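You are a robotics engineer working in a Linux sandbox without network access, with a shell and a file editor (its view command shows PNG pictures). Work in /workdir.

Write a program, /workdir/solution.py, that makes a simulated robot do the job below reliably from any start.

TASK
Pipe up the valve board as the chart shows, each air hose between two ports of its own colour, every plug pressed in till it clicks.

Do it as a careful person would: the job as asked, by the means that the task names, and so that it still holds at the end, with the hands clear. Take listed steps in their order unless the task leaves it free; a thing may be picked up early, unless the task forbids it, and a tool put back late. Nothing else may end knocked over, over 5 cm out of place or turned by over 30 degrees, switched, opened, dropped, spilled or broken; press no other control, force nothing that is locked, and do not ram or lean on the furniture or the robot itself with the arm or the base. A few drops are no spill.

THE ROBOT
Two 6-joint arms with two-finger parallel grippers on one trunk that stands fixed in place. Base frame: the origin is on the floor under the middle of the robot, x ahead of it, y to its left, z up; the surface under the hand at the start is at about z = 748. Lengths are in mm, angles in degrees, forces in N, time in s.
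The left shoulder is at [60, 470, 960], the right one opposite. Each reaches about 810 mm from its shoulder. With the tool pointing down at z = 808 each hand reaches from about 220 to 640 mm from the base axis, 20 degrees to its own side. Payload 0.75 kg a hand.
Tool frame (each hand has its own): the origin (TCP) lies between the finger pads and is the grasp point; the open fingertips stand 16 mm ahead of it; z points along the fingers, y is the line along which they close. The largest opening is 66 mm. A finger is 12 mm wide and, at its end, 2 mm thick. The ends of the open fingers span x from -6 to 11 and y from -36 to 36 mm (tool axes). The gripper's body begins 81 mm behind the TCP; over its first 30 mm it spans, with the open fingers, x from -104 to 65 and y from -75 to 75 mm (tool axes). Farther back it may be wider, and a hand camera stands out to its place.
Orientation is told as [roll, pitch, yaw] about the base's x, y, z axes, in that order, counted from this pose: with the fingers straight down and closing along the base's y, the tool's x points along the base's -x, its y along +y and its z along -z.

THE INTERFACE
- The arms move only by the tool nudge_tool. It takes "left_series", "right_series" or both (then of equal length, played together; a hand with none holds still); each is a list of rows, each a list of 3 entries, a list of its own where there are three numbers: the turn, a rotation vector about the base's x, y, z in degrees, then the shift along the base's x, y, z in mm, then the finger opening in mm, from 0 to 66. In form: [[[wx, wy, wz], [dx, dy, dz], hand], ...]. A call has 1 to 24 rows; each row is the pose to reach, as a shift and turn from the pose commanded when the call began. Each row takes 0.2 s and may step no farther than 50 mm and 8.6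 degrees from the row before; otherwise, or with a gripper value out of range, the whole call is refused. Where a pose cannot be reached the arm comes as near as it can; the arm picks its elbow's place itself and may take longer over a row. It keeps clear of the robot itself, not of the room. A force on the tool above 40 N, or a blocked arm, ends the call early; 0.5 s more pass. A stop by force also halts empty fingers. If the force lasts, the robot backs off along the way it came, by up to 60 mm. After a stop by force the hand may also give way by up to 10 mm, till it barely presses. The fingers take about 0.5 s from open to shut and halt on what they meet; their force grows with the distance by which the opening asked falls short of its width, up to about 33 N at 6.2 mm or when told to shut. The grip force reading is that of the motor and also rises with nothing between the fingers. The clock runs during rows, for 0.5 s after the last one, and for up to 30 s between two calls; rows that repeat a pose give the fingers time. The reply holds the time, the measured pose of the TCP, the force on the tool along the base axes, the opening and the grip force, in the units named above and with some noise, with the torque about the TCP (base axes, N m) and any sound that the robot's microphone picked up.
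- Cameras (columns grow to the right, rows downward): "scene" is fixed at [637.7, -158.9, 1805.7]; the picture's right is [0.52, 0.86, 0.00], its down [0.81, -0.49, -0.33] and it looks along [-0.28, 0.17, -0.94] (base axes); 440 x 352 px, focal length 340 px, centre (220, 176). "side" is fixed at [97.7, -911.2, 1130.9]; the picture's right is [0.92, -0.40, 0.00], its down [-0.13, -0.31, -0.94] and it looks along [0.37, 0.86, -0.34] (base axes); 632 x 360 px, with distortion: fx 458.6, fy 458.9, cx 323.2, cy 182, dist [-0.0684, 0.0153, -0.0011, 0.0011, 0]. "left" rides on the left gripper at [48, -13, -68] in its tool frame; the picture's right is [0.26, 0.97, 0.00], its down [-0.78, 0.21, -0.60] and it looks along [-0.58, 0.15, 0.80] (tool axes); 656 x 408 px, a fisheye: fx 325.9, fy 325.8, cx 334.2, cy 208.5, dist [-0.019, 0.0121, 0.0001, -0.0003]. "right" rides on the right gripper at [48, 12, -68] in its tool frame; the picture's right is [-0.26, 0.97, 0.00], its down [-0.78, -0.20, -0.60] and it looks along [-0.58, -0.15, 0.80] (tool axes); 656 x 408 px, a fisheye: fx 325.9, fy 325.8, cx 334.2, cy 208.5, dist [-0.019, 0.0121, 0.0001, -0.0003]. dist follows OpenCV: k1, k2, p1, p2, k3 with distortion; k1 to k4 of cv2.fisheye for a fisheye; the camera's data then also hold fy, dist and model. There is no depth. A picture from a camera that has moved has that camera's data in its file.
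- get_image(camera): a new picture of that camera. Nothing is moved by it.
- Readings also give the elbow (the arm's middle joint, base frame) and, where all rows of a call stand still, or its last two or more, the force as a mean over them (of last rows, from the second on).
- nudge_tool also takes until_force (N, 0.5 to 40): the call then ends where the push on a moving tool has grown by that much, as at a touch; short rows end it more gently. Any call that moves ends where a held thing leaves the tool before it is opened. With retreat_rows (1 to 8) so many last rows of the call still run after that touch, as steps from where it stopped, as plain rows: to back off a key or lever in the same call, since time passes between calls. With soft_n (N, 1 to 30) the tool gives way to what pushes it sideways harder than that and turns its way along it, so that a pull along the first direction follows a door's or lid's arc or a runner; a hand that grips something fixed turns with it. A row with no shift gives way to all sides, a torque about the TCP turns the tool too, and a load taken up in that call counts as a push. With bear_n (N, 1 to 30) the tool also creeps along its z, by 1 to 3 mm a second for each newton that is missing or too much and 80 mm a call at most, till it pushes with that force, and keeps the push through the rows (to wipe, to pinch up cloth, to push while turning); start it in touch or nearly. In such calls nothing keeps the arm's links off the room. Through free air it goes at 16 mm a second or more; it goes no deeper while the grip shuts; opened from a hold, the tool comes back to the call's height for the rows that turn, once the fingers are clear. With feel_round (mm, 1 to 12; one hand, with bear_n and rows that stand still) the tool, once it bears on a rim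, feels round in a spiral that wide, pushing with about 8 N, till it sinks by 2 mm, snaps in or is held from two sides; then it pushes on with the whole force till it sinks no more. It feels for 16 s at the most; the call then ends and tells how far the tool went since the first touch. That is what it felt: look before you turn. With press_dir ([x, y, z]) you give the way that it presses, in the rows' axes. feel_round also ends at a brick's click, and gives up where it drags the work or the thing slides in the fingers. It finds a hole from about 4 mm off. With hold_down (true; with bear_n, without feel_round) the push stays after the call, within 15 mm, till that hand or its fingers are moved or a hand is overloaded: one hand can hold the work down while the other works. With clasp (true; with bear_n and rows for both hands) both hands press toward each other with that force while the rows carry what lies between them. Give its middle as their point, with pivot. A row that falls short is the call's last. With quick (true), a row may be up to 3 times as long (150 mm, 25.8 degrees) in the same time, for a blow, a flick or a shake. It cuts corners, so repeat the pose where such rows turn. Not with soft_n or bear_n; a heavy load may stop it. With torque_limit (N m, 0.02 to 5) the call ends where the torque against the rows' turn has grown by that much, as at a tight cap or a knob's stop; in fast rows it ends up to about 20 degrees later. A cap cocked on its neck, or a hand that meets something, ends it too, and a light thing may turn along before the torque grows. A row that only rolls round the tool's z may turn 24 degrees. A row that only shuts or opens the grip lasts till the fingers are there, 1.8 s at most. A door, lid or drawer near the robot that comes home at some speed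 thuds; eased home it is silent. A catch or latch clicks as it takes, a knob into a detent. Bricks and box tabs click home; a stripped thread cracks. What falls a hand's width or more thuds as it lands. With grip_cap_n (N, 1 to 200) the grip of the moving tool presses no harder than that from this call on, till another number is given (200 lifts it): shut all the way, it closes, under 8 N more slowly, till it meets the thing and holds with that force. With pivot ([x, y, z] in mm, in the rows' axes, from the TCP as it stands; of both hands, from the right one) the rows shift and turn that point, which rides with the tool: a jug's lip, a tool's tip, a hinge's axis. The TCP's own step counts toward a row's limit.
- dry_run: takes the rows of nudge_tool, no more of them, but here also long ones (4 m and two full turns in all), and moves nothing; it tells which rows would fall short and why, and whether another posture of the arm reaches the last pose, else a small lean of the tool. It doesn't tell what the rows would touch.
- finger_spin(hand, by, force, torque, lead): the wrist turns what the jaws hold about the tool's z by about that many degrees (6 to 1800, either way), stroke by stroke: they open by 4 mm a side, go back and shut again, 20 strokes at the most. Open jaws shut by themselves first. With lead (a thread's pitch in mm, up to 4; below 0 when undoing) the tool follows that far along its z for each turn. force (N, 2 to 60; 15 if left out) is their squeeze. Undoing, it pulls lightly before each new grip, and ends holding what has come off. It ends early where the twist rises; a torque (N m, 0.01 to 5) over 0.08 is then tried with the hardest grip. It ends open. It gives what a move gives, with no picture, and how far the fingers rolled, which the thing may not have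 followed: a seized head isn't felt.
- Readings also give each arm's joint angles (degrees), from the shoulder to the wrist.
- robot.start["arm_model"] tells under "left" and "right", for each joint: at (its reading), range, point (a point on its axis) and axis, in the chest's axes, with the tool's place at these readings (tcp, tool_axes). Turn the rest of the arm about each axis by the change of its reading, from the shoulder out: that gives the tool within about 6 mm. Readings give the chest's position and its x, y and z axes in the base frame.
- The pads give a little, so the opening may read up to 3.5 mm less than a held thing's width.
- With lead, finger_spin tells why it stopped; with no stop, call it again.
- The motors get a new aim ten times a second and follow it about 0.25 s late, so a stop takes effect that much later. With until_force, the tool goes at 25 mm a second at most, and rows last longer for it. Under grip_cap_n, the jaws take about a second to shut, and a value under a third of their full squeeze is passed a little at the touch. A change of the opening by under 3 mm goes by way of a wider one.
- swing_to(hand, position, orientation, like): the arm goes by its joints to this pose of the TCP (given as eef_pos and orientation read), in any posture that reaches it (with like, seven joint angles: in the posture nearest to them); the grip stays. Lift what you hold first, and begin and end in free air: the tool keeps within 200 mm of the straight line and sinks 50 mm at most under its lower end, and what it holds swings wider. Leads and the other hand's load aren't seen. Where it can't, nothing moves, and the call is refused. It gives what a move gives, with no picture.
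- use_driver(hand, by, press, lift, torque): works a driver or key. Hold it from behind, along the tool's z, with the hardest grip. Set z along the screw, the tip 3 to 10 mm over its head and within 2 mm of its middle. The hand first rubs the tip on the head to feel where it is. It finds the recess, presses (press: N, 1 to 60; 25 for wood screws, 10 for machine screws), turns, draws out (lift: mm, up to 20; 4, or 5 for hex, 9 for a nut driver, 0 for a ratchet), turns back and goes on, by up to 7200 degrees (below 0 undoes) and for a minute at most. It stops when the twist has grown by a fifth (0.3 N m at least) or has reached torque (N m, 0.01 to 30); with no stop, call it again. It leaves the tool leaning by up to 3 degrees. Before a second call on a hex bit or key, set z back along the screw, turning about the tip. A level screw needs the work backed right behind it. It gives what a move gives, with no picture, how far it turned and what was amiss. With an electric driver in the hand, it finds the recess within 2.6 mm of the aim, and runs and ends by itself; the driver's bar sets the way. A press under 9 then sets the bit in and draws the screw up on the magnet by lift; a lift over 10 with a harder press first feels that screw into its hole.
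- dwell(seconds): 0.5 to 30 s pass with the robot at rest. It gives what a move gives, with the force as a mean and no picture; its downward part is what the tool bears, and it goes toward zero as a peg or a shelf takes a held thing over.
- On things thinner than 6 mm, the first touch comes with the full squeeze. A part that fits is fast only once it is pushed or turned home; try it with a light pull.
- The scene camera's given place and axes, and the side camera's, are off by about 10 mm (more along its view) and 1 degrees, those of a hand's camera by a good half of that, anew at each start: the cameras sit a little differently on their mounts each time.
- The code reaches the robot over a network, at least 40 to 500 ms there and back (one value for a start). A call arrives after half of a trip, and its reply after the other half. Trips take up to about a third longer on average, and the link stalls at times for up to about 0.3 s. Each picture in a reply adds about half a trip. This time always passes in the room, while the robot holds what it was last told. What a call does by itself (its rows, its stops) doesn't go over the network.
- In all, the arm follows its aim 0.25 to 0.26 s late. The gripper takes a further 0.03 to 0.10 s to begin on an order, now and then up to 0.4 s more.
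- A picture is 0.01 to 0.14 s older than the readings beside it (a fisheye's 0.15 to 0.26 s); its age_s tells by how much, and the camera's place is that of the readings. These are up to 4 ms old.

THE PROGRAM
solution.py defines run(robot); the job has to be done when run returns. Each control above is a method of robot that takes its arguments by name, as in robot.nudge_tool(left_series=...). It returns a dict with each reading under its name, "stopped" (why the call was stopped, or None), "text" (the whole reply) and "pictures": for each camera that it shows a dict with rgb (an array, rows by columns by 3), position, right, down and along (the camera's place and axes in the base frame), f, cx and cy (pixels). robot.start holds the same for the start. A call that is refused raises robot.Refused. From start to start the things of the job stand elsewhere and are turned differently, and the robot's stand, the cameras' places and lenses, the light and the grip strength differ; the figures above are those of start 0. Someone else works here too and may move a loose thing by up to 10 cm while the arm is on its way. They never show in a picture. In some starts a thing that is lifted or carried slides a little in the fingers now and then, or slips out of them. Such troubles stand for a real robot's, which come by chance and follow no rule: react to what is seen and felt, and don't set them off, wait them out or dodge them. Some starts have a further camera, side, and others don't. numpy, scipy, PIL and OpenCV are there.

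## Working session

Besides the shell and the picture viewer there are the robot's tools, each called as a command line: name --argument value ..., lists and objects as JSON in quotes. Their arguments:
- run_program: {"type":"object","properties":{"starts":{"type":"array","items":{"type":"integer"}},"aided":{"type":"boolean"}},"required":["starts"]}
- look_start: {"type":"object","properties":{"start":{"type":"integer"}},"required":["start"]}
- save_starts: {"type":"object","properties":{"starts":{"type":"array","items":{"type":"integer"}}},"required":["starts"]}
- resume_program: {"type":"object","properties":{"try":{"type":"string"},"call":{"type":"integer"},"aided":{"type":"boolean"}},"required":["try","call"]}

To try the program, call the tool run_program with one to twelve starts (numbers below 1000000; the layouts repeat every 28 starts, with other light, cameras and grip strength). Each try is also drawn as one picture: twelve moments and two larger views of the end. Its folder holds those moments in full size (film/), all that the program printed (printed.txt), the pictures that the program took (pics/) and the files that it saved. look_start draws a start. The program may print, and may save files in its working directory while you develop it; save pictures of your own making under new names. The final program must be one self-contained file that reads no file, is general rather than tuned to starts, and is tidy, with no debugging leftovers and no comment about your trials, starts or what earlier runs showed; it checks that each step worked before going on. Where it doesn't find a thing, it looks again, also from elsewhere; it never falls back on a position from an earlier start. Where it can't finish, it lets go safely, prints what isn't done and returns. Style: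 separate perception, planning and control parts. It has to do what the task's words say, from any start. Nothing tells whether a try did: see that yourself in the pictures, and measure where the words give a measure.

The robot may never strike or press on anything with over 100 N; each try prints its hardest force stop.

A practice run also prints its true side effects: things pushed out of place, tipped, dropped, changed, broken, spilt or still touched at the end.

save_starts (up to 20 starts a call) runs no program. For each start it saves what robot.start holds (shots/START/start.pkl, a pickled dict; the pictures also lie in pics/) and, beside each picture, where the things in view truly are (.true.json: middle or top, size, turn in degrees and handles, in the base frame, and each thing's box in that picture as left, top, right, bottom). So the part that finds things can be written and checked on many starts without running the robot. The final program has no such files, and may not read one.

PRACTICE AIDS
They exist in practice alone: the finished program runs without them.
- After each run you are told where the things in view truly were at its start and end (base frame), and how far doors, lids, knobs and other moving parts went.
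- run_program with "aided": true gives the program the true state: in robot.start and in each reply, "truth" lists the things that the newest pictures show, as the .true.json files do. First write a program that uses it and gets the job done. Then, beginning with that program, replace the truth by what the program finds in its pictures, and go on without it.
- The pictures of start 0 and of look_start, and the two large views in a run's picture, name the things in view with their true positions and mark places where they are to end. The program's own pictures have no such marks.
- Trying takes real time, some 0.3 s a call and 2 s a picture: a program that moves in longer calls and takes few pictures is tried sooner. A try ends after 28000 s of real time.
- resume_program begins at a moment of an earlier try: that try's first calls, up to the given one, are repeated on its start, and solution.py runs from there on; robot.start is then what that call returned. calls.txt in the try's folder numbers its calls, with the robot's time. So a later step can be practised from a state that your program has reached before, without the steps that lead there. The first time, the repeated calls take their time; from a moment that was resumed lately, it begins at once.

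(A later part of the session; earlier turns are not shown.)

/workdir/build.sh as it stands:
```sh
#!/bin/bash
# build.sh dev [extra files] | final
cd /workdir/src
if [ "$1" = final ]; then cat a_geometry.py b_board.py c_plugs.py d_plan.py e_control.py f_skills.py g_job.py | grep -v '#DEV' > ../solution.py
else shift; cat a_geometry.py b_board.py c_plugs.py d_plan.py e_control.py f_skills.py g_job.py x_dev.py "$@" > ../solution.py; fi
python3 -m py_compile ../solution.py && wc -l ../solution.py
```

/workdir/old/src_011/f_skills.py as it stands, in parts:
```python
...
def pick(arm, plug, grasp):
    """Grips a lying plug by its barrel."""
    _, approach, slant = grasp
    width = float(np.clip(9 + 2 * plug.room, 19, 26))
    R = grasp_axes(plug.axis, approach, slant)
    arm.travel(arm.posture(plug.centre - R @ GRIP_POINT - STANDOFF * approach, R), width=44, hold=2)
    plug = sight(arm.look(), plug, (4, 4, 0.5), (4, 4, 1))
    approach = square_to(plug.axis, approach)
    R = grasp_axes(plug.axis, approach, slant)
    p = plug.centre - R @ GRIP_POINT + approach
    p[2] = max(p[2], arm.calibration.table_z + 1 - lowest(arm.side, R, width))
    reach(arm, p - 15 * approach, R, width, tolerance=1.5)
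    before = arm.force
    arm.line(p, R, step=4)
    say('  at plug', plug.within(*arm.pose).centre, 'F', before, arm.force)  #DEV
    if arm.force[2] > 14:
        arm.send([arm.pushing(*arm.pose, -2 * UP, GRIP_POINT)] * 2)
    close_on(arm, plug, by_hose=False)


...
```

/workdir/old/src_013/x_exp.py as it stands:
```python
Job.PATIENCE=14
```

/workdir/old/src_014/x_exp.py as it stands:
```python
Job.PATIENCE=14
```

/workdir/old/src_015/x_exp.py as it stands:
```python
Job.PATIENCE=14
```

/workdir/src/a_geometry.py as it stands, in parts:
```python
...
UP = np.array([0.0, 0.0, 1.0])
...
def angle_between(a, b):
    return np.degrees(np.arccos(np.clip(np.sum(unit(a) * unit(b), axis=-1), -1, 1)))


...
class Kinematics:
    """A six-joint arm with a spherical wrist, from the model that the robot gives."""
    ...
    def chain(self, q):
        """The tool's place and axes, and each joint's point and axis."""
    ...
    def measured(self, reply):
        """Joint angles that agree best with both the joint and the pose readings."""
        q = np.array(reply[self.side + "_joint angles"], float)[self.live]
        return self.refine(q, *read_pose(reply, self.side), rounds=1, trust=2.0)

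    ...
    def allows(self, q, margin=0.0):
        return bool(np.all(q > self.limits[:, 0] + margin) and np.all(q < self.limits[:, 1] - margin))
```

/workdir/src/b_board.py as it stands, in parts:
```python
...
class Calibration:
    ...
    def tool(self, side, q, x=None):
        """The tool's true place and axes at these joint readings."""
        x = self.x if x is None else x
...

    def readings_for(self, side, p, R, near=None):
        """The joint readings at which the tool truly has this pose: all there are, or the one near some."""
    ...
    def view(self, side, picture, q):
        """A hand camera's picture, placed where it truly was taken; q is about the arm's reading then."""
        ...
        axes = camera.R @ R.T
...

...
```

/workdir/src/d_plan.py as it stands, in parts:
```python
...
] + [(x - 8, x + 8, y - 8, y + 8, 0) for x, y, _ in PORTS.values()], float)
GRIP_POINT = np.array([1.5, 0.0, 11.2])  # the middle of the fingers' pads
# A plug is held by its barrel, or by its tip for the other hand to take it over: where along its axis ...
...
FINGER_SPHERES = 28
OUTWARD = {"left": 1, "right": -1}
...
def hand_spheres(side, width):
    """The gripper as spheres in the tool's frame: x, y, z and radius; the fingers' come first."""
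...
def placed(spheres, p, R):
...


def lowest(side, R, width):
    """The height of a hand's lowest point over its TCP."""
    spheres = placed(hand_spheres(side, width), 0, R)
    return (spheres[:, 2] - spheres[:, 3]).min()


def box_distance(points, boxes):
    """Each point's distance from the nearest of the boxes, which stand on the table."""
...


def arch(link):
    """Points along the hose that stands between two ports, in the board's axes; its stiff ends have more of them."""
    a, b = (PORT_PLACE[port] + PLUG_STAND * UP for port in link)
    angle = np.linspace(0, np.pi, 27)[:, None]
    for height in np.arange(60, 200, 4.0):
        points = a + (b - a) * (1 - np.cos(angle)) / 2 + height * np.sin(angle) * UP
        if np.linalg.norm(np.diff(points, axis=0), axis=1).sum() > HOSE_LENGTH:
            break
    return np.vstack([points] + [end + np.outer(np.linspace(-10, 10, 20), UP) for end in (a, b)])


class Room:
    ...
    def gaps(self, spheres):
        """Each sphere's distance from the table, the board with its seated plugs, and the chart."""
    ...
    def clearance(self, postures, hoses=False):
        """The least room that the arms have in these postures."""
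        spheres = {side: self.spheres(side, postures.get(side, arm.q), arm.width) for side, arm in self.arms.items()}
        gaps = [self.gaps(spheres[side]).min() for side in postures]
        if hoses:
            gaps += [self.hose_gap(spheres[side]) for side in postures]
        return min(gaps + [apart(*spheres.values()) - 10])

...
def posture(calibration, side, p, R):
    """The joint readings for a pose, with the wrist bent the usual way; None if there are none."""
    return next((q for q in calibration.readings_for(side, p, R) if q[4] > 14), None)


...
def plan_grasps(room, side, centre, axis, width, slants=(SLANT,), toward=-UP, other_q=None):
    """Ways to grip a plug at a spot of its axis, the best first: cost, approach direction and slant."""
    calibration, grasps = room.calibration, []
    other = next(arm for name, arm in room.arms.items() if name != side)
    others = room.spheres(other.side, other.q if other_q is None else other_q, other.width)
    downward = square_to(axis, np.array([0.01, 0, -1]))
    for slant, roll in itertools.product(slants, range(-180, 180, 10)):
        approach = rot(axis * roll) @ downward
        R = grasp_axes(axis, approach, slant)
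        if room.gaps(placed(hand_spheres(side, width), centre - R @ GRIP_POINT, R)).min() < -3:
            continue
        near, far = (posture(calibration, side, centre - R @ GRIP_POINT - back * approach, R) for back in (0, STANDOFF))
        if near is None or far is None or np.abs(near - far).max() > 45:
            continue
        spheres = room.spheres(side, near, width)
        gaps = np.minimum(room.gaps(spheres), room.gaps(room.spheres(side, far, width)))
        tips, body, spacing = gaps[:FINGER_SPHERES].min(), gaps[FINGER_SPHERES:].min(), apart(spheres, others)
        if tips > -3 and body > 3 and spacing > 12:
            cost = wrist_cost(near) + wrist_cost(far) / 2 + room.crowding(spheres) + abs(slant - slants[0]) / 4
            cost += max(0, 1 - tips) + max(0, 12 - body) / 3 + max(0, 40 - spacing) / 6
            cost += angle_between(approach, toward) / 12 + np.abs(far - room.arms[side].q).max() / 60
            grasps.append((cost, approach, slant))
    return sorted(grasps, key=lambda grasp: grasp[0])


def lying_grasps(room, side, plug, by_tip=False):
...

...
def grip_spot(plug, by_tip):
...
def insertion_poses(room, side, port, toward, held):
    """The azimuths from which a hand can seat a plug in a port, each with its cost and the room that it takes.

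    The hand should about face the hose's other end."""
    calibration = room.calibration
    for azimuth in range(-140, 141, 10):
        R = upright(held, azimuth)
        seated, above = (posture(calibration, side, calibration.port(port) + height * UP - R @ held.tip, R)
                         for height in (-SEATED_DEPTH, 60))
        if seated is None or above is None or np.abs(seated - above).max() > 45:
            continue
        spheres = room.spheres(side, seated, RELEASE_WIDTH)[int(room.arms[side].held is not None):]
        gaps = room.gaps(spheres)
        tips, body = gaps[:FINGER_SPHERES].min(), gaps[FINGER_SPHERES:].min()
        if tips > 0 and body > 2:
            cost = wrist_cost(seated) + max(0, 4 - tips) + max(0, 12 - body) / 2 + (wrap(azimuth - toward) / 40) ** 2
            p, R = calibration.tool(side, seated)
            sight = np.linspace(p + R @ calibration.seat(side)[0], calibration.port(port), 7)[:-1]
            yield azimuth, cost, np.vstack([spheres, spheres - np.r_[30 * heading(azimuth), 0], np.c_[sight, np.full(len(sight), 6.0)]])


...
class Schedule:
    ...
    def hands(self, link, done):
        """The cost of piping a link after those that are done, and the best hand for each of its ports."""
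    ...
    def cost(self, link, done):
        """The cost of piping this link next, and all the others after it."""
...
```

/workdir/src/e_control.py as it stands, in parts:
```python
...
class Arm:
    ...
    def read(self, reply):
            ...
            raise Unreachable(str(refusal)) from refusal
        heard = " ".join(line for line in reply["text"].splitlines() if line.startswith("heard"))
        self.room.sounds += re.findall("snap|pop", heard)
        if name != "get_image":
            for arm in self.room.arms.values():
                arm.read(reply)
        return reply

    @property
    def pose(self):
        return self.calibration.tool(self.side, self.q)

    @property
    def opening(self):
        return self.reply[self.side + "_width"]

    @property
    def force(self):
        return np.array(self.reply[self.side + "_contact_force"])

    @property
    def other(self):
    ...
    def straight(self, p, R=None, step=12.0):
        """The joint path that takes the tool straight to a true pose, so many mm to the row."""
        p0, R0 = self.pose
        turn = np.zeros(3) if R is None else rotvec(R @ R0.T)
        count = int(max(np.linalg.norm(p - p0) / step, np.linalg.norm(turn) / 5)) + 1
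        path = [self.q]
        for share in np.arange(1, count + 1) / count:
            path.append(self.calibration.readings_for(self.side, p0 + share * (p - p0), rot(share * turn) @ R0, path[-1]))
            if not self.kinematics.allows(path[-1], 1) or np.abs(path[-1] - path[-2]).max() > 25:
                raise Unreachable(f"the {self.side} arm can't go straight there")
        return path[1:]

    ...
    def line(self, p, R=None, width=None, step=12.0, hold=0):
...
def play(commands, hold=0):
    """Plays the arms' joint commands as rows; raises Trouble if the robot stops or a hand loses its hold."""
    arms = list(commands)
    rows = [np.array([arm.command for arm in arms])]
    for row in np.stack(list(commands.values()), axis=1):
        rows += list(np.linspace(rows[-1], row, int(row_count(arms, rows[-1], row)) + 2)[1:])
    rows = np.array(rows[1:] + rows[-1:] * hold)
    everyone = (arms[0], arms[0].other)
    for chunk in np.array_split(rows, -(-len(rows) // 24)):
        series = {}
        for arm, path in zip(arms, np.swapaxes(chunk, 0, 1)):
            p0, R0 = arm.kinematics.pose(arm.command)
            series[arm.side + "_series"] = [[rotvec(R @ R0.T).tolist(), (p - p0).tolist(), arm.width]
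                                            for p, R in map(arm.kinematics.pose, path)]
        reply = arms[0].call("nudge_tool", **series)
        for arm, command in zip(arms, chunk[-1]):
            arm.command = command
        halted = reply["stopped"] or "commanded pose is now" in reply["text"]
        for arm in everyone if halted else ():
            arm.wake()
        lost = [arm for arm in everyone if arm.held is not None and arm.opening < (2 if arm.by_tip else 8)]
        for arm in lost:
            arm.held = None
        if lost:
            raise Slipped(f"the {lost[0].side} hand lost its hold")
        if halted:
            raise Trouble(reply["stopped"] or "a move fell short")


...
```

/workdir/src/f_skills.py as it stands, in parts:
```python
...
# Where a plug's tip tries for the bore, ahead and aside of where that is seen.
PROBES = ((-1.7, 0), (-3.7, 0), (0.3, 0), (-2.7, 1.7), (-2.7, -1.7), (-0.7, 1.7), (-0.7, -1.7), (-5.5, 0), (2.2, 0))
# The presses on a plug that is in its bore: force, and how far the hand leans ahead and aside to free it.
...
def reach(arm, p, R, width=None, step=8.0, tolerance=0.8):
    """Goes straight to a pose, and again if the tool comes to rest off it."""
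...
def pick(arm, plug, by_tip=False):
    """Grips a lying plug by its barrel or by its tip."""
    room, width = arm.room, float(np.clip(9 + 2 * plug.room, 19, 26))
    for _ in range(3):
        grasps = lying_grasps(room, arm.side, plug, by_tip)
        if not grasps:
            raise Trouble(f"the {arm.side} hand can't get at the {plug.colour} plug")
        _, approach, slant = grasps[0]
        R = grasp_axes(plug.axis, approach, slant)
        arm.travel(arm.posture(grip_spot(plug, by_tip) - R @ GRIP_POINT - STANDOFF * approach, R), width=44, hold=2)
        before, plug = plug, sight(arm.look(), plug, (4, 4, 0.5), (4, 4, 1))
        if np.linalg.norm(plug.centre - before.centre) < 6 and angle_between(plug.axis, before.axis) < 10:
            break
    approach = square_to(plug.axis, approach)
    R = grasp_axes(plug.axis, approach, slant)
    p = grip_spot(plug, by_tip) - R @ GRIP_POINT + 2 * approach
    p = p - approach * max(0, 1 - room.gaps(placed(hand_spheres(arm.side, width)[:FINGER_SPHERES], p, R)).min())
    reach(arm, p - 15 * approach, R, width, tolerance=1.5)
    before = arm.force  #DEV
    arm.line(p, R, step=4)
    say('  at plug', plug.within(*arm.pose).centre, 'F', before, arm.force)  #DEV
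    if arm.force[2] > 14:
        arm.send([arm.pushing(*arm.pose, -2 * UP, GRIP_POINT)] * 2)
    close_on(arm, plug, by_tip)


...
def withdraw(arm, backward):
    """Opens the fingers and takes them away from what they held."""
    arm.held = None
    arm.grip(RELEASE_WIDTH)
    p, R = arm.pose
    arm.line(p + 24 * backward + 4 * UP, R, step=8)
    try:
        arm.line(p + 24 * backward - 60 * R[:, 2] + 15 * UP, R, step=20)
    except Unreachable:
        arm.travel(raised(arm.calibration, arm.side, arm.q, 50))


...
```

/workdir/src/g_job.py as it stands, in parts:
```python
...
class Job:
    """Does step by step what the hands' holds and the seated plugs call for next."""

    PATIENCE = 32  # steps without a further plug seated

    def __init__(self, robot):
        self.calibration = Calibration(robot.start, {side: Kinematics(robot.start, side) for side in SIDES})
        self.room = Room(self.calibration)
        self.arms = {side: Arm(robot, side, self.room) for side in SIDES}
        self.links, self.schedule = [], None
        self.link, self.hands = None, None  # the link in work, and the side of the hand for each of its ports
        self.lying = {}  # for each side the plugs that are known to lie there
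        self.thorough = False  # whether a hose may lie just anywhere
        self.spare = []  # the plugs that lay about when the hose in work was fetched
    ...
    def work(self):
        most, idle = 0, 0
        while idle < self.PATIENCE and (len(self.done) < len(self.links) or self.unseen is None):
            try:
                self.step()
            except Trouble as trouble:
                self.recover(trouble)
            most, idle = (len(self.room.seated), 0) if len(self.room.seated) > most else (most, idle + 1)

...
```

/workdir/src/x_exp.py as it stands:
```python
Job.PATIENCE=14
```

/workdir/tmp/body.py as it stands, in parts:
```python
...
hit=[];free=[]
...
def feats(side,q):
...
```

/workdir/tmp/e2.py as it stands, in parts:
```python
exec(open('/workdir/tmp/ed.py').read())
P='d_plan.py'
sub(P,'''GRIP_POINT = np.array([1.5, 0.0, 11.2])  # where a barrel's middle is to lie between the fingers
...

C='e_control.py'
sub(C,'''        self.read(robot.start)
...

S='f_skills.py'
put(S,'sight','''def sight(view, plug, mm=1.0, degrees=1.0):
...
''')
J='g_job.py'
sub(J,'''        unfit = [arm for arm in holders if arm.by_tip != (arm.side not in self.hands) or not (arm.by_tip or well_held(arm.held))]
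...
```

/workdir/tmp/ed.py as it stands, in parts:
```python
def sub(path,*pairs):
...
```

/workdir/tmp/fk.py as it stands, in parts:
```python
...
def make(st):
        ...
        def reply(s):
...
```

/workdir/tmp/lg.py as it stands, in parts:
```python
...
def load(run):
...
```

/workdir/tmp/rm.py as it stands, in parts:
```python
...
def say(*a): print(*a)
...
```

View /workdir/tmp/o.png

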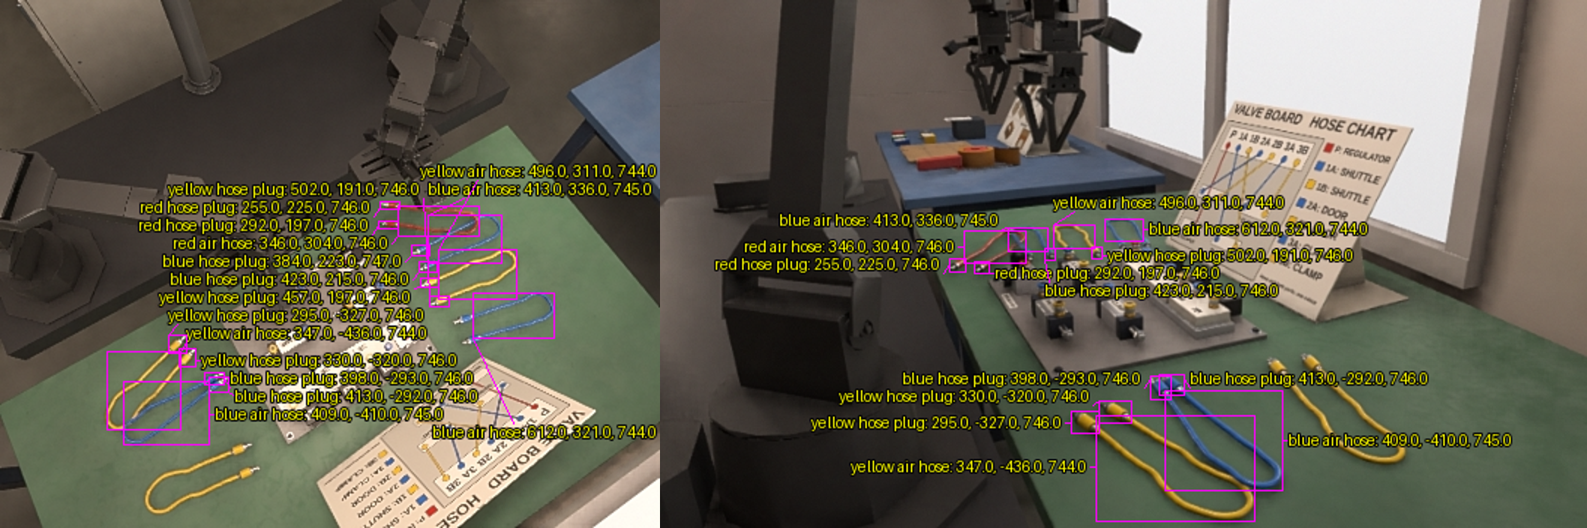

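```bash
cd /workdir; cat > tmp/body2.py <<'E'
__name__='x'
exec(open('/workdir/tmp/body.py').read())
def sph(side,q):
    p,R,piv,h=K[side].chain(q); s=np.vstack([placed(hand_spheres(side,66.0),p,R),np.c_[np.linspace(piv[4],piv[2],6)[1:],np.full(5,38.)]]); s[:,1]*=OUTWARD[side]; return s
S=[sph(*h) for h in hit]; F=[sph(*h) for h in free]
def gap(s,x):
    g=box_distance(s[:,:3],np.array([[-300,x[0],-700,700,x[1]]]))-s[:,3]
    r=np.hypot(s[:,0]-60,s[:,1]-470)-x[2]; z=s[:,2]-x[3]
    b=np.hypot(np.maximum(r,0),np.maximum(z,0))+np.minimum(np.maximum(r,z),0)-s[:,3]
    return np.minimum(g,b)
from scipy.optimize import least_squares as ls
best=None
for x0 in itertools.product((150,200),(760,830),(100,),(950,)):
    r=ls(lambda x:[gap(s,x).min() for s in S]+[min(0,gap(s,x).min()) for s in F],x0,loss='soft_l1',f_scale=4)
    print(r.x.round(),round(r.cost)); best=r if best is None or r.cost<best.cost else best
x=best.x; g=np.array([gap(s,x).min() for s in S]); print(np.percentile(g,[0,5,25,50,75,95,100]).round(1)); print('free',np.sort([gap(s,x).min() for s in F])[:8].round())
import collections; print(collections.Counter(int(gap(s,x).argmin()) for s in S))
for i in np.argsort(-np.abs(g))[:25]:
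    p,w,e,R,h=feats(*hit[i]); k=gap(S[i],x).argmin(); print(round(g[i]),k,S[i][k].round(),'w',w.round(),'p',p.round(),hit[i][1].round()[2:])
E
python3 tmp/body2.py | sed 's/  */ /g; s/\. / /g'
```

```text
[181 831 108 898.] 3111
[181 832 75 974.] 2805
[181 831 109 898.] 3112
[181 831 84 940.] 2861
[-15.3 -9.2 -4.8 0.4 5.2 11.8 17.4]
free [-14 -10 -10 -3 -2 -2 -1 0.]
Counter({43: 66, 45: 43, 41: 24, 39: 17, 35: 16, 42: 14, 27: 4, 1: 3, 30: 3, 5: 3, 13: 3, 15: 2, 34: 2, 28: 2, 40: 2, 3: 1, 14: 1, 21: 1, 0: 1, 17: 1, 38: 1, 26: 1, 7: 1, 25: 1})
17 15 [134 446 992 1.] w [ 44 286 1108.] p [ 155 418 1006.] [145 -32 111 149.]
-15 42 [201 42 838 36.] w [197 45 839.] p [350 -61 765.] [ 92 -125 44 153.]
-14 45 [149 33 844 27.] w [213 8 952.] p [231 -5 754.] [ 84 -5 47 -128.]
14 45 [216 186 852 27.] w [168 122 952.] p [313 251 905.] [117 -62 92 -43.]
14 45 [221 -6 808 27.] w [255 6 931.] p [316 55 747.] [ 79 -25 62 -69.]
-14 42 [199 -23 845 36.] w [195 -20 847.] p [ 346 -131 778.] [ 73 -114 40 141.]
13 45 [210 0 859 27.] w [127 -31 951.] p [305 55 924.] [ 78 -73 100 -47.]
13 45 [220 235 836 27.] w [212 203 959.] p [331 299 830.] [130 -61 60 -48.]
13 45 [214 -46 854 27.] w [160 -69 967.] p [302 42 882.] [ 62 -55 102 -44.]
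12 45 [220 49 818 27.] w [234 42 945.] p [336 87 779.] [ 92 -42 57 -70.]
12 34 [138 402 955 16.] w [ 65 320 1009.] p [236 365 916.] [161 -65 73 -43.]
12 45 [217 -38 847 27.] w [201 -45 974.] p [335 11 836.] [ 68 -48 77 -66.]
12 45 [220 170 831 27.] w [232 182 958.] p [313 245 786.] [124 -45 46 -46.]
12 45 [220 96 791 27.] w [234 93 918.] p [326 156 753.] [104 -44 53 -56.]
12 42 [180 386 879 36.] w [176 384 880.] p [350 475 846.] [ 160 -117 87 1.]
11 45 [219 114 809 27.] w [190 110 933.] p [324 188 807.] [113 -58 64 -30.]
11 45 [219 92 820 27.] w [232 111 945.] p [304 175 770.] [109 -36 53 -45.]
11 45 [219 365 825 27.] w [232 356 952.] p [310 448 793.] [151 -76 38 -38.]
11 45 [219 134 820 27.] w [251 145 943.] p [331 150 760.] [114 -43 32 -74.]
11 35 [128 394 915 16.] w [103 276 932.] p [235 424 907.] [153 -54 89 161.]
10 45 [217 173 841 27.] w [184 140 960.] p [340 205 854.] [120 -69 65 -51.]
-10 35 [186 280 834 16.] w [117 207 902.] p [288 246 807.] [137 -82 63 169.]
10 45 [217 19 838 27.] w [178 40 958.] p [325 -49 855.] [ 96 -95 37 -59.]
10 45 [218 20 813 27.] w [200 18 940.] p [339 62 803.] [ 88 -55 63 -55.]
-10 43 [187 198 829 16.] w [221 187 960.] p [247 170 763.] [126 -10 24 31.]
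```

```bash
cd /workdir; cat > tmp/body3.py <<'E'
__name__='x'
exec(open('/workdir/tmp/body.py').read())
from scipy.optimize import least_squares as ls
def sph(side,q): return placed(hand_spheres(side,66.0),*K[side].pose(q))
S=[sph(*h) for h in hit]; F=[sph(*h) for h in free]
print(hand_spheres('left',66.)[28:])
def gap(s,x):
    d=np.zeros(len(s)); d[45]=x[2]; d[40:43]=x[3]; d[43]=x[4]
    return box_distance(s[:,:3],np.array([[-300,x[0],-700,700,x[1]],[0,x[5],470-x[6],530,975],[0,x[5],-530,-470+x[6],975]]))-s[:,3]-d
for free_ix in ([0,1,5,6],[0,1,2,5,6],[0,1,2,3,4,5,6]):
    x0=np.array([181,831,0,0,0,130,70.])
    def full(y): x=x0.copy(); x[free_ix]=y; return x
    r=ls(lambda y:[gap(s,full(y)).min() for s in S]+[min(0,gap(s,full(y)).min()) for s in F],x0[free_ix],loss='soft_l1',f_scale=4); x=full(r.x)
    g=np.array([gap(s,x).min() for s in S]); print(x.round(),round(r.cost),np.percentile(g,[0,5,25,50,75,95,99,100]).round(1))
# the cases from runs
for run,n in (('010_start4',108),('011_start0',627),('014_start14',155),('014_start14',220),('014_start15',182),('014_start3',147),('014_start3',218),('015_start41',523),('015_start53',537),('015_start41',518),('015_start53',532)):
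    st,lg=load(run); k=Kinematics(st,'right'); s=placed(hand_spheres('right',66.),*k.pose(k.measured(lg[n][2]))); print(run,n,gap(s,x).min().round(),gap(s,x).argmin(),gap(s,x0).min().round())
E
python3 tmp/body3.py | sed 's/  */ /g; s/\. / /g'
```

```text
[[ 0 45 -70 20.]
 [ 0 -45 -70 20.]
 [ -16 -58 -94 16.]
 [ -16 -30 -94 16.]
 [ -16 0 -94 16.]
 [ -16 30 -94 16.]
 [ -16 58 -94 16.]
 [ 16 -58 -94 16.]
 [ 16 -30 -94 16.]
 [ 16 0 -94 16.]
 [ 16 30 -94 16.]
 [ 16 58 -94 16.]
 [ 0 0 -125 36.]
 [ 0 0 -160 36.]
 [ 0 0 -195 36.]
 [ 54 -14 -76 16.]
 [ 35 -14 -92 10.]
 [ -80 0 -100 27.]
 [ -50 0 -118 18.]]
[181 832 0 0 0 124 57.] 2708 [-15.3 -9.2 -4.8 0.4 5.1 11.5 13.5 18.3]
[177 834 12 0 0 127 54.] 1635 [-28.6 -7.9 -2.6 -0.4 3 6.6 10.3 17.4]
[179 835 10 -1 -4 127 55.] 1479 [-27 -9.1 -2.5 0.1 2.4 5.8 9.7 17.5]
010_start4 108 -3.0 43 -9.0
011_start0 627 10.0 40 10.0
014_start14 155 1.0 41 4.0
014_start14 220 -4.0 41 -2.0
014_start15 182 4.0 41 7.0
014_start3 147 1.0 41 3.0
014_start3 218 -2.0 42 -1.0
015_start41 523 -1.0 43 -7.0
015_start53 537 0.0 43 -6.0
015_start41 518 21.0 40 22.0
015_start53 532 16.0 40 17.0
```

```bash
cd /workdir; for r in 015_start29 015_start39 015_start41 015_start47; do grep -A3 "at plug" runs/$r/log.txt | grep "at plug\|hold" | sed -E 's/ +/ /g; s/tip.*score//; s/\[ /[/g' | paste - - | cut -c1-190; done; grep -n "def readings_for" -A16 src/b_board.py
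```

```text
[62 145s] at plug [3.37 1.07 10.94] F [-12.1 3. 4.4] [-8.7 2.3 5.2]	[64 147s] hold [3.19 0.21 12.34] [55.38 -0.99]  0.49 w 12.8
[136 283s] at plug [2.67 -0.05 14.94] F [12.1 -3. -7.5] [-5.1 1.8 6.1]	[138 284s] hold [2.55 0.28 15.76] [55.07 -2.36]  0.53 w 12.6
[218 427s] at plug [3.75 0.67 10.82] F [-6.9 -2.6 4.9] [-11.8 -3. 6.4]	[220 428s] hold [2.43 0.91 10.89] [53.27 1.45]  0.69 w 12.6
[303 577s] at plug [2.21 1.12 12.83] F [-9.9 0.4 5.1] [-7.3 -1.7 7. ]	[305 579s] hold [2.16 0.93 12.41] [55.21 -1.09]  0.71 w 12.6
[395 760s] at plug [2.32 -0.52 12.84] F [-11.7 -1.2 5.2] [-13.5 -0.8 5.4]	[397 762s] hold [1.52 0.96 12.26] [55.02 1.63]  0.65 w 12.3
[479 911s] at plug [1.69 -0.64 12.94] F [5.2 -1.9 -1.7] [-6.6 3.6 7.1]	[481 913s] hold [0.16 0.15 15.49] [54.54 0.45]  0.40 w 12.1
[594 1140s] at plug [-2.41 4.04 13.6 ] F [-5.1 3. 6.6] [-3.5 -0.7 13.6]	[596 1142s] hold [-1.59 0.09 10.26] [52.8 0.14]  0.40 w 12.2
[67 169s] at plug [2.82 1.8 13.62] F [-6.1 1. 6. ] [-6.8 -1.3 7. ]	[69 171s] hold [3.48 -0.64 14.62] [55.63 -0.61]  0.54 w 12.6
[145 324s] at plug [1.66 -1.12 12.35] F [-7.8 5.6 5.6] [-8.2 5.6 6.2]	[147 326s] hold [1.71 -0.09 12.13] [54.55 0.05]  0.50 w 12.7
[221 469s] at plug [1.96 -0.69 13.17] F [-10.9 5.9 5.9] [-9.7 6. 5.1]	[223 471s] hold [2.31 -0.17 12.62] [53.85 -0.02]  0.55 w 12.5
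[301 620s] at plug [2.75 0.39 13.24] F [-10.5 -0.5 4.6] [-10.9 -1.7 5.9]	[303 621s] hold [3.04 -0.61 14.74] [54.59 -1.48]  0.57 w 12.6
[380 771s] at plug [1.91 0.1 13.44] F [-11.5 1.3 4.7] [-14.2 2.2 7.4]	[382 773s] hold [2.29 -0.68 16.09] [55.29 -1.47]  0.50 w 12.5
[518 1061s] at plug [-0.19 -0.75 15.85] F [-5.7 5.8 6.9] [-3. 5.1 6.5]	[520 1063s] hold [-0.26 -0.18 15.89] [53.12 -1.17]  0.47 w 12.1
[1157 2675s] at plug [1.16 0.88 15.57] F [-17.9 9.3 4.6] [-21.4 9.9 3.9]	[1159 2677s] hold [0. -0.41 17.58] [77.13 0.75]  0.48 w 11.1
[1162 2684s] TROUBLE something holds the left arm back	
[62 162s] at plug [2.09 -0.54 12.63] F [-8.6 5.1 6.2] [-6.4 3. 5.9]	[64 164s] hold [1.38 0.1 12.7 ] [54.99 0.15]  0.60 w 12.6
[204 407s] at plug [3.46 -1.29 12.3 ] F [-11.5 6.2 5.1] [-9.4 5.6 6.1]	[206 409s] hold [3.1 -0.02 12. ] [55.78 1.2 ]  0.71 w 12.6
[281 566s] at plug [2.21 1.9 11.29] F [-6.4 1. 4.4] [-8. 1.2 5.7]	[283 568s] hold [1.05 0.14 11.93] [54.31 0.97]  0.61 w 12.5
[360 734s] at plug [2.04 0.39 12.05] F [0.9 0. 3.3] [-12.8 0. 5.4]	[362 736s] hold [1.5 0.06 12.11] [54.69 1.31]  0.55 w 12.7
[454 941s] at plug [1.64 -0.78 13.38] F [-6.9 3.8 3.9] [-4.1 0. 4.1]	[456 942s] hold [1.18 -0. 13.6 ] [54.59 0.13]  0.61 w 12.3
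[557 1144s] at plug [2.02 -1.15 14.6 ] F [-11.4 3.4 5.4] [-20.3 6.8 5.8]	[559 1146s] hold [1.83 -0.08 14.37] [52.01 -0.27]  0.61 w 12.2
[631 1292s] at plug [1.16 0.75 13.18] F [-6. 6.4 5.4] [-4. 5.5 6.8]	[633 1294s] hold [1.12 0. 12.67] [52.73 -1.32]  0.61 w 12.2
[61 179s] at plug [0.47 2.23 12.92] F [-9.1 4. 4.4] [0.4 0.7 4.8]	[63 181s] hold [1.56 0.58 12.58] [55.24 0.72]  0.43 w 12.2
[138 355s] at plug [2.52 -0.49 12.31] F [-5.9 4.3 4.9] [-7.7 2.9 4.3]	[140 357s] hold [3.63 0.36 13.07] [54.92 -1.43]  0.55 w 12.5
[228 550s] at plug [3.15 0. 10.75] F [-10.7 -0.7 5. ] [-11.1 -1.1 5.6]	[230 552s] hold [1.05 0.63 11.03] [55.39 -0.45]  0.39 w 12.5
[306 735s] at plug [3.02 0.67 11.6 ] F [0.1 1.1 4. ] [6. 1.3 3.9]	[308 737s] hold [2.67 0.69 12.75] [55.51 -0.5 ]  0.49 w 12.8
[354 866s] at plug [3.6 0.68 11.79] F [-16.1 -0.6 4.7] [-18.7 -1. 6.2]	[356 868s] hold [3.83 0.75 12.74] [56.45 -0.53]  0.55 w 12.8
[440 1069s] at plug [2.41 -0.01 12.57] F [-7.4 -0.4 6.1] [-7.8 -1.2 6.7]	[442 1072s] hold [0.45 0.76 12.82] [55.43 3.21]  0.57 w 12.5
[543 1294s] at plug [1.16 0.43 14.9 ] F [3.2 -0.8 3.2] [-21. 4.8 7.2]	[545 1296s] hold [1.26 -0.01 15.14] [54.14 0.32]  0.29 w 10.9
[620 1461s] at plug [-1.88 0.81 14.95] F [-6.2 6.7 6.4] [-2. 3.4 4.5]	[622 1463s] hold [-1.41 -0.09 15.86] [52.37 -1.22]  0.34 w 11.2
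219:    def readings_for(self, side, p, R, near=None):
220-        """The joint readings at which the tool truly has this pose: all there are, or the one near some."""
221-        shift, lean = self._foot(side, self.x)
222-        kinematics, offsets = self.kinematics[side], self.x[self.slots[side][:6]]
223-        p, R = lean.T @ (p - shift), lean.T @ R
224-        if near is not None:
225-            return kinematics.refine(near + offsets, p, R) - offsets
226-        return [q - offsets for q in kinematics.solutions(p, R, margin=0) if kinematics.allows(q - offsets, 4)]
227-
228-    def seat(self, side, x=None):
229-        """A hand camera's true place and axes in its tool's frame."""
230-        error = (self.x if x is None else x)[self.slots[side][6:12]]
231-        p, R = self.seats[side]
232-        return p + R @ error[:3], R @ rot(error[3:])
233-
234-    def view(self, side, picture, q):
235-        """A hand camera's picture, placed where it truly was taken; q is about the arm's reading then."""
```

```bash
cd /workdir; cat > tmp/e1.py <<'E'
exec(open('/workdir/tmp/ed.py').read())
sub('d_plan.py',
'GRIP_POINT = np.array([1.5, 0.0, 11.2])',
'''# The robot's own stand, likewise but in the base frame: its plate and the arms' feet.
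STAND_BOXES = np.array([(-300, 179, -700, 700, 835), (0, 127, 415, 530, 975), (0, 127, -530, -415, 975)], float)
GRIP_POINT = np.array([1.5, 0.0, 11.2])''',
'''def arch(link):''',
'''def stand_gap(kinematics, q):
    """How far a hand keeps from the robot's stand, by the readings; the robot won't go nearer than that."""
    spheres = placed(hand_spheres(kinematics.side, 40), *kinematics.pose(q))
    spheres[-2, 3] += 10
    return (box_distance(spheres[:, :3], STAND_BOXES) - spheres[:, 3]).min()


def arch(link):''',
'''        gaps = [self.gaps(spheres[side]).min() for side in postures]
''',
'''        gaps = [self.gaps(spheres[side]).min() for side in postures]
        gaps += [stand_gap(self.calibration.kinematics[side], q) + 8 for side, q in postures.items()]
''',
'''    return next((q for q in calibration.readings_for(side, p, R) if q[4] > 14), None)''',
'''    return next((q for q in calibration.readings_for(side, p, R)
                 if q[4] > 14 and stand_gap(calibration.kinematics[side], q) > 14), None)''',
'''range(-180, 180, 10)):
        approach''','''np.r_[-180:-40:10, -40:40:5, 40:180:10]):
        approach''',
'''centre - R @ GRIP_POINT, R)).min() < -3:''','''centre - R @ GRIP_POINT, R)).min() < -5.5:''',
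'''        if tips > -3 and body > 3 and spacing > 12:''','''        if tips > -5.5 and body > 3 and spacing > 12:''',
'''            cost += max(0, 1 - tips) + max''','''            cost += max(0, 1 - tips) + 2 * max(0, -3 - tips) + max''',
'''            p, R = calibration.tool(side, seated)
''','''            cost += max(0, 40 - stand_gap(calibration.kinematics[side], seated)) / 4
            p, R = calibration.tool(side, seated)
''',
'''def lowest(side, R, width):
    """The height of a hand's lowest point over its TCP."""
    spheres = placed(hand_spheres(side, width), 0, R)
    return (spheres[:, 2] - spheres[:, 3]).min()


''','')
sub('e_control.py',
'''            if not self.kinematics.allows(path[-1], 1) or np.abs(path[-1] - path[-2]).max() > 25:
''','''            if (not self.kinematics.allows(path[-1], 1) or np.abs(path[-1] - path[-2]).max() > 25
                    or stand_gap(self.kinematics, path[-1]) < min(8, stand_gap(self.kinematics, self.q))):
''',
'''reply["stopped"] or "commanded pose is now" in reply["text"]''','''reply["stopped"] or re.search("out of reach|commanded pose is now", reply["text"])''')
sub('f_skills.py',
'''PROBES = ((-1.7, 0), (-3.7, 0), (0.3, 0), (-2.7, 1.7), (-2.7, -1.7), (-0.7, 1.7), (-0.7, -1.7), (-5.5, 0), (2.2, 0))''',
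'''PROBES = ((-1.7, 0), (-3.7, 0), (0.3, 0), (2.5, 0), (-2.7, 1.7), (-2.7, -1.7), (-0.7, 1.7), (-0.7, -1.7), (4.5, 0), (-5.5, 0))''',
'''    room, width = arm.room, float(np.clip(9 + 2 * plug.room, 19, 26))
    for _ in range(3):
        grasps = lying_grasps(room, arm.side, plug, by_tip)''','''    width = float(np.clip(9 + 2 * plug.room, 19, 26))
    for _ in range(3):
        grasps = lying_grasps(arm.room, arm.side, plug, by_tip)''',
'''    p = grip_spot(plug, by_tip) - R @ GRIP_POINT + 2 * approach
    p = p - approach * max(0, 1 - room.gaps(placed(hand_spheres(arm.side, width)[:FINGER_SPHERES], p, R)).min())
    reach(arm, p - 15 * approach, R, width, tolerance=1.5)
    before = arm.force  #DEV
    arm.line(p, R, step=4)
''','''    p = grip_spot(plug, by_tip) - R @ GRIP_POINT
    reach(arm, p - 14 * approach, R, width if angle_between(approach, -UP) < 12 else 19, tolerance=1.5)
    before = arm.force  #DEV
    arm.line(p + 2 * approach, R, step=4)
    short = (p - arm.pose[0]) @ approach
    if short > 1:
        say('  short', short)  #DEV
        arm.line(p + min(2 + short, 6) * approach, R, step=4)
''',
'''    arm.line(p + 24 * backward + 4 * UP, R, step=8)
    try:
''','''    try:
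        arm.line(p + 24 * backward + 4 * UP, R, step=8)
''')
sub('g_job.py',
'''    PATIENCE = 32  # steps without a further plug seated
''','''    PATIENCE = 32  # steps without a further plug seated
    FAILURES = 9  # steps in a row that go wrong
''',
'''        while idle < self.PATIENCE and (len(self.done) < len(self.links) or self.unseen is None):
''','''        while not self.finished and idle < self.PATIENCE and self.failures < self.FAILURES:
''',
'''    @property
    def holders(self):''','''    @property
    def finished(self):
        return len(self.done) == len(self.links) and self.unseen is not None

    @property
    def holders(self):''')
E
python3 tmp/e1.py; grep -n "lowest" src/*.py; sed -n 1,80p tmp/fk.py
```

```text
# kinematic dry run of solution.py with stubbed perception
import sys,os,pickle,json,glob,numpy as np,time
sys.path.insert(0,'/workdir/tmp'); from fake import Fake
def make(st):
    G={}; exec(compile(open('/workdir/solution.py').read(),'solution.py','exec'),G)
    class F(Fake):
        def dwell(s,seconds): return s.reply()
        def reply(s):
            r=Fake.reply(s); r['text']='heard: snap'; r['stopped']=None; r.pop('truth',None)
            for k in s.K:
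                a=G['ARMS'].get(k); r[k+'_width']=max(G['THICK'][k],s.w[k])
            return r
    G['ARMS']={}; G['GONE']=[]; G['THICK']={'left':12.7,'right':12.7}
    f=F(st,G); truth=f.start.pop('truth'); Plug=G['Plug']; b=np.load('/workdir/tmp/boards.npy')[st]
    def lying(views,z,allowed):
        out=[]
        P=[(t['name'].split()[0],np.array(t['centre']),t['yaw']) for t in truth if 'plug' in t['name']]
        far=max([t for t in truth if t['name']=='blue air hose'],key=lambda t:t['centre'][0])['centre']
        K=np.array(max([t for t in truth if t['name']=='blue air hose'],key=lambda t:t['centre'][0])['corners']); K=K[np.argsort(K[:,1])]; ax=G['unit']((K[0]+K[1]-K[2]-K[3])*[1,1,0]); ac=np.cross(ax,[0,0,1.])
        P+=[('blue',np.array(far)+120*ax+d*ac,G['azimuth_of'](ax)+90) for d in(-22,22)]+[('yellow',np.array([b[0]+40+d,b[1]-270,747]),0) for d in(-22,22)]
        for c,p,yaw in P:
            ax=G['heading'](yaw-90); ax=ax*np.sign(ax[1]*(b[1]-p[1])); p=p-9*ax; p[2]=z+7
            if allowed(p[None])[0] and not any(c==c2 and np.linalg.norm(p-p2)<75 for c2,p2 in G['GONE']): out.append(Plug(c,p,ax,score=0.6))
        return out
    def judge(plugs,m,c):
        for p in plugs: p.room=17; p.covered=0
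    G['lying_plugs']=lying; G['judge_plugs']=judge; G['table_maps']=lambda *a:None
    G['track_plug']=lambda v,p:Plug(p.colour,p.centre,p.axis,p.cov,0.6)
    G['held_plug']=lambda v,p:Plug(p.colour,p.centre,p.axis,None,0.6); G['seated_score']=lambda v,c,p:float(G['unhidden'](v,c.port(p)[None])[0]); G['stray_plugs']=lambda *a:[]
    G['find_chart']=lambda v,c:(np.array([120,0,0.]),0.9)
    G['read_chart']=lambda *a:[("P", "REGULATOR"),("1A", "SHUTTLE A"),("1B", "SHUTTLE B"),("2A", "DOOR A"), ("2B", "DOOR B"), ("3A", "CLAMP A"), ("3B", "CLAMP B")]
    def fp(view,colour,allowed):
        ray=view.tool[1]@G['rot']([0,-18,0])[:,2]; c=view.p+ray*260
        return [Plug(colour,c,[0.1,0,-1],np.eye(6)*0.01,0.6)]
    G['hanging_plugs']=lambda v,h,e:[Plug(h.colour,np.array([365,33*np.sign(h.centre[1]),h.centre[2]-175]) if h.centre[2]<1250 else e,[0.1,0,-1],np.eye(6)*0.01,0.6)]; G['snared']=lambda *a:False; G['fit_plug']=lambda v,p,o=None:p
    learn=G['Calibration'].learn
    def l2(s,cam,names):
        if cam.rgb.max()>0: return learn(s,cam,names)
        cam=s.place(cam); cam.ports=[]; return cam
    G['Calibration'].learn=l2
    push=G['push']; G['push']=lambda arm,spot,R,force,rows=2,sink=2:(push(arm,spot,R,0.1*force,rows,sink),6)[1]
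    co=G['close_on']
    def co2(arm,plug,by_tip):
        if plug.centre[2]<770: G['GONE'].append((plug.colour,plug.centre))
        G['THICK'][arm.side]=4.5 if by_tip else 12.7; co(arm,plug,by_tip)
    G['close_on']=co2
    return G,f
if __name__=='__main__':
    for st in map(int,sys.argv[1:]):
        d=f'/tmp/fk/x_start{st}'; os.makedirs(d,exist_ok=True); os.chdir(d); G,f=make(st); t=time.time(); G['run'](f)
        L=open('log.txt').read().splitlines(); print(st,'%.0fs'%(time.time()-t),*[l[:110] for l in L if 'TROUBLE' in l or 'Error' in l or 'END' in l or 'File' in l][-8:],sep='\n   ')
```

```bash
cd /workdir; ./build.sh dev x_exp.py; cat > tmp/sch.py <<'E'
import sys; sys.path.insert(0,'/workdir/tmp')
import fk,numpy as np,os
B=np.load('/workdir/tmp/boards.npy'); print(B.shape)
links=[("P", "REGULATOR"),("1A", "SHUTTLE A"),("1B", "SHUTTLE B"),("2A", "DOOR A"), ("2B", "DOOR B"), ("3A", "CLAMP A"), ("3B", "CLAMP B")]
for st in map(int,sys.argv[1:]):
    G,f=fk.make(st); job=G['Job'](f); cal=job.calibration
    first=[cal.view(s,f.start['pictures'][s],job.arms[s].q) for s in ('right','left')]
    G['locate_board'](job.arms['right'],first); job.room.chart=np.array([120,0,0.])
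    S=G['Schedule'](job.room,links); done=frozenset(); out=[]
    while len(done)<7:
        l=min((l for l in links if l not in done),key=lambda l:S.cost(l,done)); c,h=S.hands(l,done); out.append('%s %s%s %.0f'%(l[0],h[0][0],h[1][0],c)); done|={l}
    print(st,B[st].round(),' | '.join(out),flush=True)
E
(OMP_NUM_THREADS=1 python3 tmp/sch.py $(seq 0 13) > tmp/s1.txt 2>&1 & OMP_NUM_THREADS=1 python3 tmp/sch.py $(seq 14 27) > tmp/s2.txt 2>&1; wait); cat tmp/s1.txt tmp/s2.txt
```

```text
2408 ../solution.py
(28, 4)
0 [529. -62. 795.  -0.] 2A rl 1 | 2B rl 1 | 3A rl 0 | 3B rl 2 | 1B lr 2 | 1A lr 0 | P lr 2
1 [590. -66. 795.  -2.] 2A rl 1 | 2B rl 1 | 3A rl 0 | 3B rr 8 | 1B lr 3 | 1A lr 0 | P lr 2
2 [532.  65. 795.  -2.] 2A rl 1 | 2B rl 1 | 3A rl 0 | 3B rl 0 | 1B lr 1 | 1A lr 0 | P lr 1
3 [516. -34. 795.  -0.] 2A rl 1 | 2B rl 1 | 3A rl 0 | 3B rl 2 | 1B lr 2 | 1A lr 1 | P lr 2
4 [539. -34. 795.  -2.] 2A rl 1 | 2B rl 1 | 3A rl 0 | 3B rl 2 | 1B lr 3 | 1A lr 2 | P lr 4
5 [549.  -3. 795.  -0.] 2A rl 1 | 2B rl 1 | 3A rl 0 | 3B rl 0 | 1B lr 2 | 1A lr 1 | P lr 3
6 [527.  -7. 795.   0.] 2A rl 1 | 2B rl 1 | 3A rl 0 | 3B rl 0 | 1B lr 3 | 1A lr 2 | P lr 3
7 [531. -54. 795.   2.] 2A rl 1 | 2B rl 1 | 3A rl 0 | 3B rl 3 | 1B lr 1 | 1A lr 0 | P lr 2
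8 [523. -27. 795.  -1.] 2A rl 1 | 2B rl 1 | 3A rl 0 | 3B rl 0 | 1B lr 1 | 1A lr 0 | P lr 1
9 [527. -38. 795.   1.] 2A rl 1 | 2B rl 1 | 3A rl 0 | 3B rl 3 | 1B lr 3 | 1A lr 1 | P lr 4
10 [506.  48. 795.   1.] 2A rl 1 | 2B rl 1 | 3A rl 0 | 3B rl 0 | 1B lr 0 | 1A lr 0 | P lr 1
11 [604. -78. 795.   1.] 1B rl 2 | 2A rl 1 | 2B rl 1 | 3A rl 5 | 1A lr 0 | P lr 3 | 3B rr 12
12 [531. -36. 795.   1.] 2A rl 1 | 2B rl 1 | 3A rl 0 | 3B rl 2 | 1B lr 2 | 1A lr 0 | P lr 3
13 [515. -93. 795.  -2.] 2A rl 1 | 2B rl 0 | 3A rl 2 | 3B rr 8 | 1B lr 6 | 1A lr 3 | P lr 3
(28, 4)
14 [529. -46. 795.   1.] 2A rl 1 | 2B rl 1 | 3A rl 0 | 3B rl 2 | 1B lr 2 | 1A lr 1 | P lr 3
15 [530. -33. 795.   2.] 2A rl 1 | 2B rl 1 | 3A rl 0 | 3B rl 2 | 1B lr 4 | 1A lr 2 | P lr 5
16 [522. -65. 795.  -5.] 2A rl 1 | 2B rl 0 | 3A rl 0 | 3B rl 2 | 1B lr 3 | 1A lr 0 | P lr 2
17 [573. -13. 795.  -0.] 2A rl 1 | 2B rl 1 | 3A rl 0 | 3B rl 0 | 1B lr 1 | 1A lr 0 | P lr 2
18 [540. -38. 795.  -0.] 2A rl 1 | 2B rl 1 | 3A rl 0 | 3B rl 2 | 1B lr 3 | 1A lr 2 | P lr 5
19 [ 587. -139.  795.   -5.] 1B rl 3 | 2A rl 0 | 2B rl 1 | 3A rl 6 | 1A lr 2 | P lr 3 | 3B rr 12
20 [530. -67. 795.  -2.] 2A rl 1 | 2B rl 0 | 3A rl 0 | 3B rl 2 | 1B lr 2 | 1A lr 0 | P lr 2
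21 [529.  44. 795.  -1.] 2A rl 1 | 2B rl 1 | 3A rl 0 | 3B rl 0 | 1B lr 1 | 1A lr 0 | P lr 2
22 [544. -66. 795.  -0.] 2A rl 1 | 2B rl 0 | 3A rl 0 | 3B rl 2 | 1B lr 2 | 1A lr 1 | P lr 3
23 [541. -11. 795.  -4.] 2A rl 1 | 2B rl 1 | 3A rl 0 | 3B rl 0 | 1B lr 2 | 1A lr 0 | P lr 2
24 [ 583. -108.  795.    3.] 1B lr 3 | 2A rl 1 | 2B rl 1 | 3A rl 5 | 1A lr 0 | P lr 3 | 3B rr 12
25 [543. -98. 795.  -2.] 2A rl 1 | 2B rl 0 | 3A rl 0 | 3B rr 8 | 1B lr 5 | 1A lr 1 | P lr 3
26 [538.  -8. 795.  -1.] 2A rl 1 | 2B rl 1 | 3A rl 0 | 3B rl 0 | 1B lr 1 | 1A lr 0 | P lr 2
27 [524. -47. 795.  -0.] 2A rl 1 | 2B rl 1 | 3A rl 0 | 3B rl 3 | 1B lr 2 | 1A lr 0 | P lr 2
```

```bash
cd /workdir; (OMP_NUM_THREADS=1 python3 tmp/fk.py 11 3 > tmp/s1.txt 2>&1 & OMP_NUM_THREADS=1 python3 tmp/fk.py 13 10 > tmp/s2.txt 2>&1; wait); cat tmp/s1.txt tmp/s2.txt
```

```text
All 7 hoses are plugged in as the chart shows.
11
   99s
   [561 936s] END cpu 99
All 7 hoses are plugged in as the chart shows.
3
   98s
   [548 938s] END cpu 196
All 7 hoses are plugged in as the chart shows.
13
   106s
   [565 947s] END cpu 105
All 7 hoses are plugged in as the chart shows.
10
   97s
   [551 950s] END cpu 202
```

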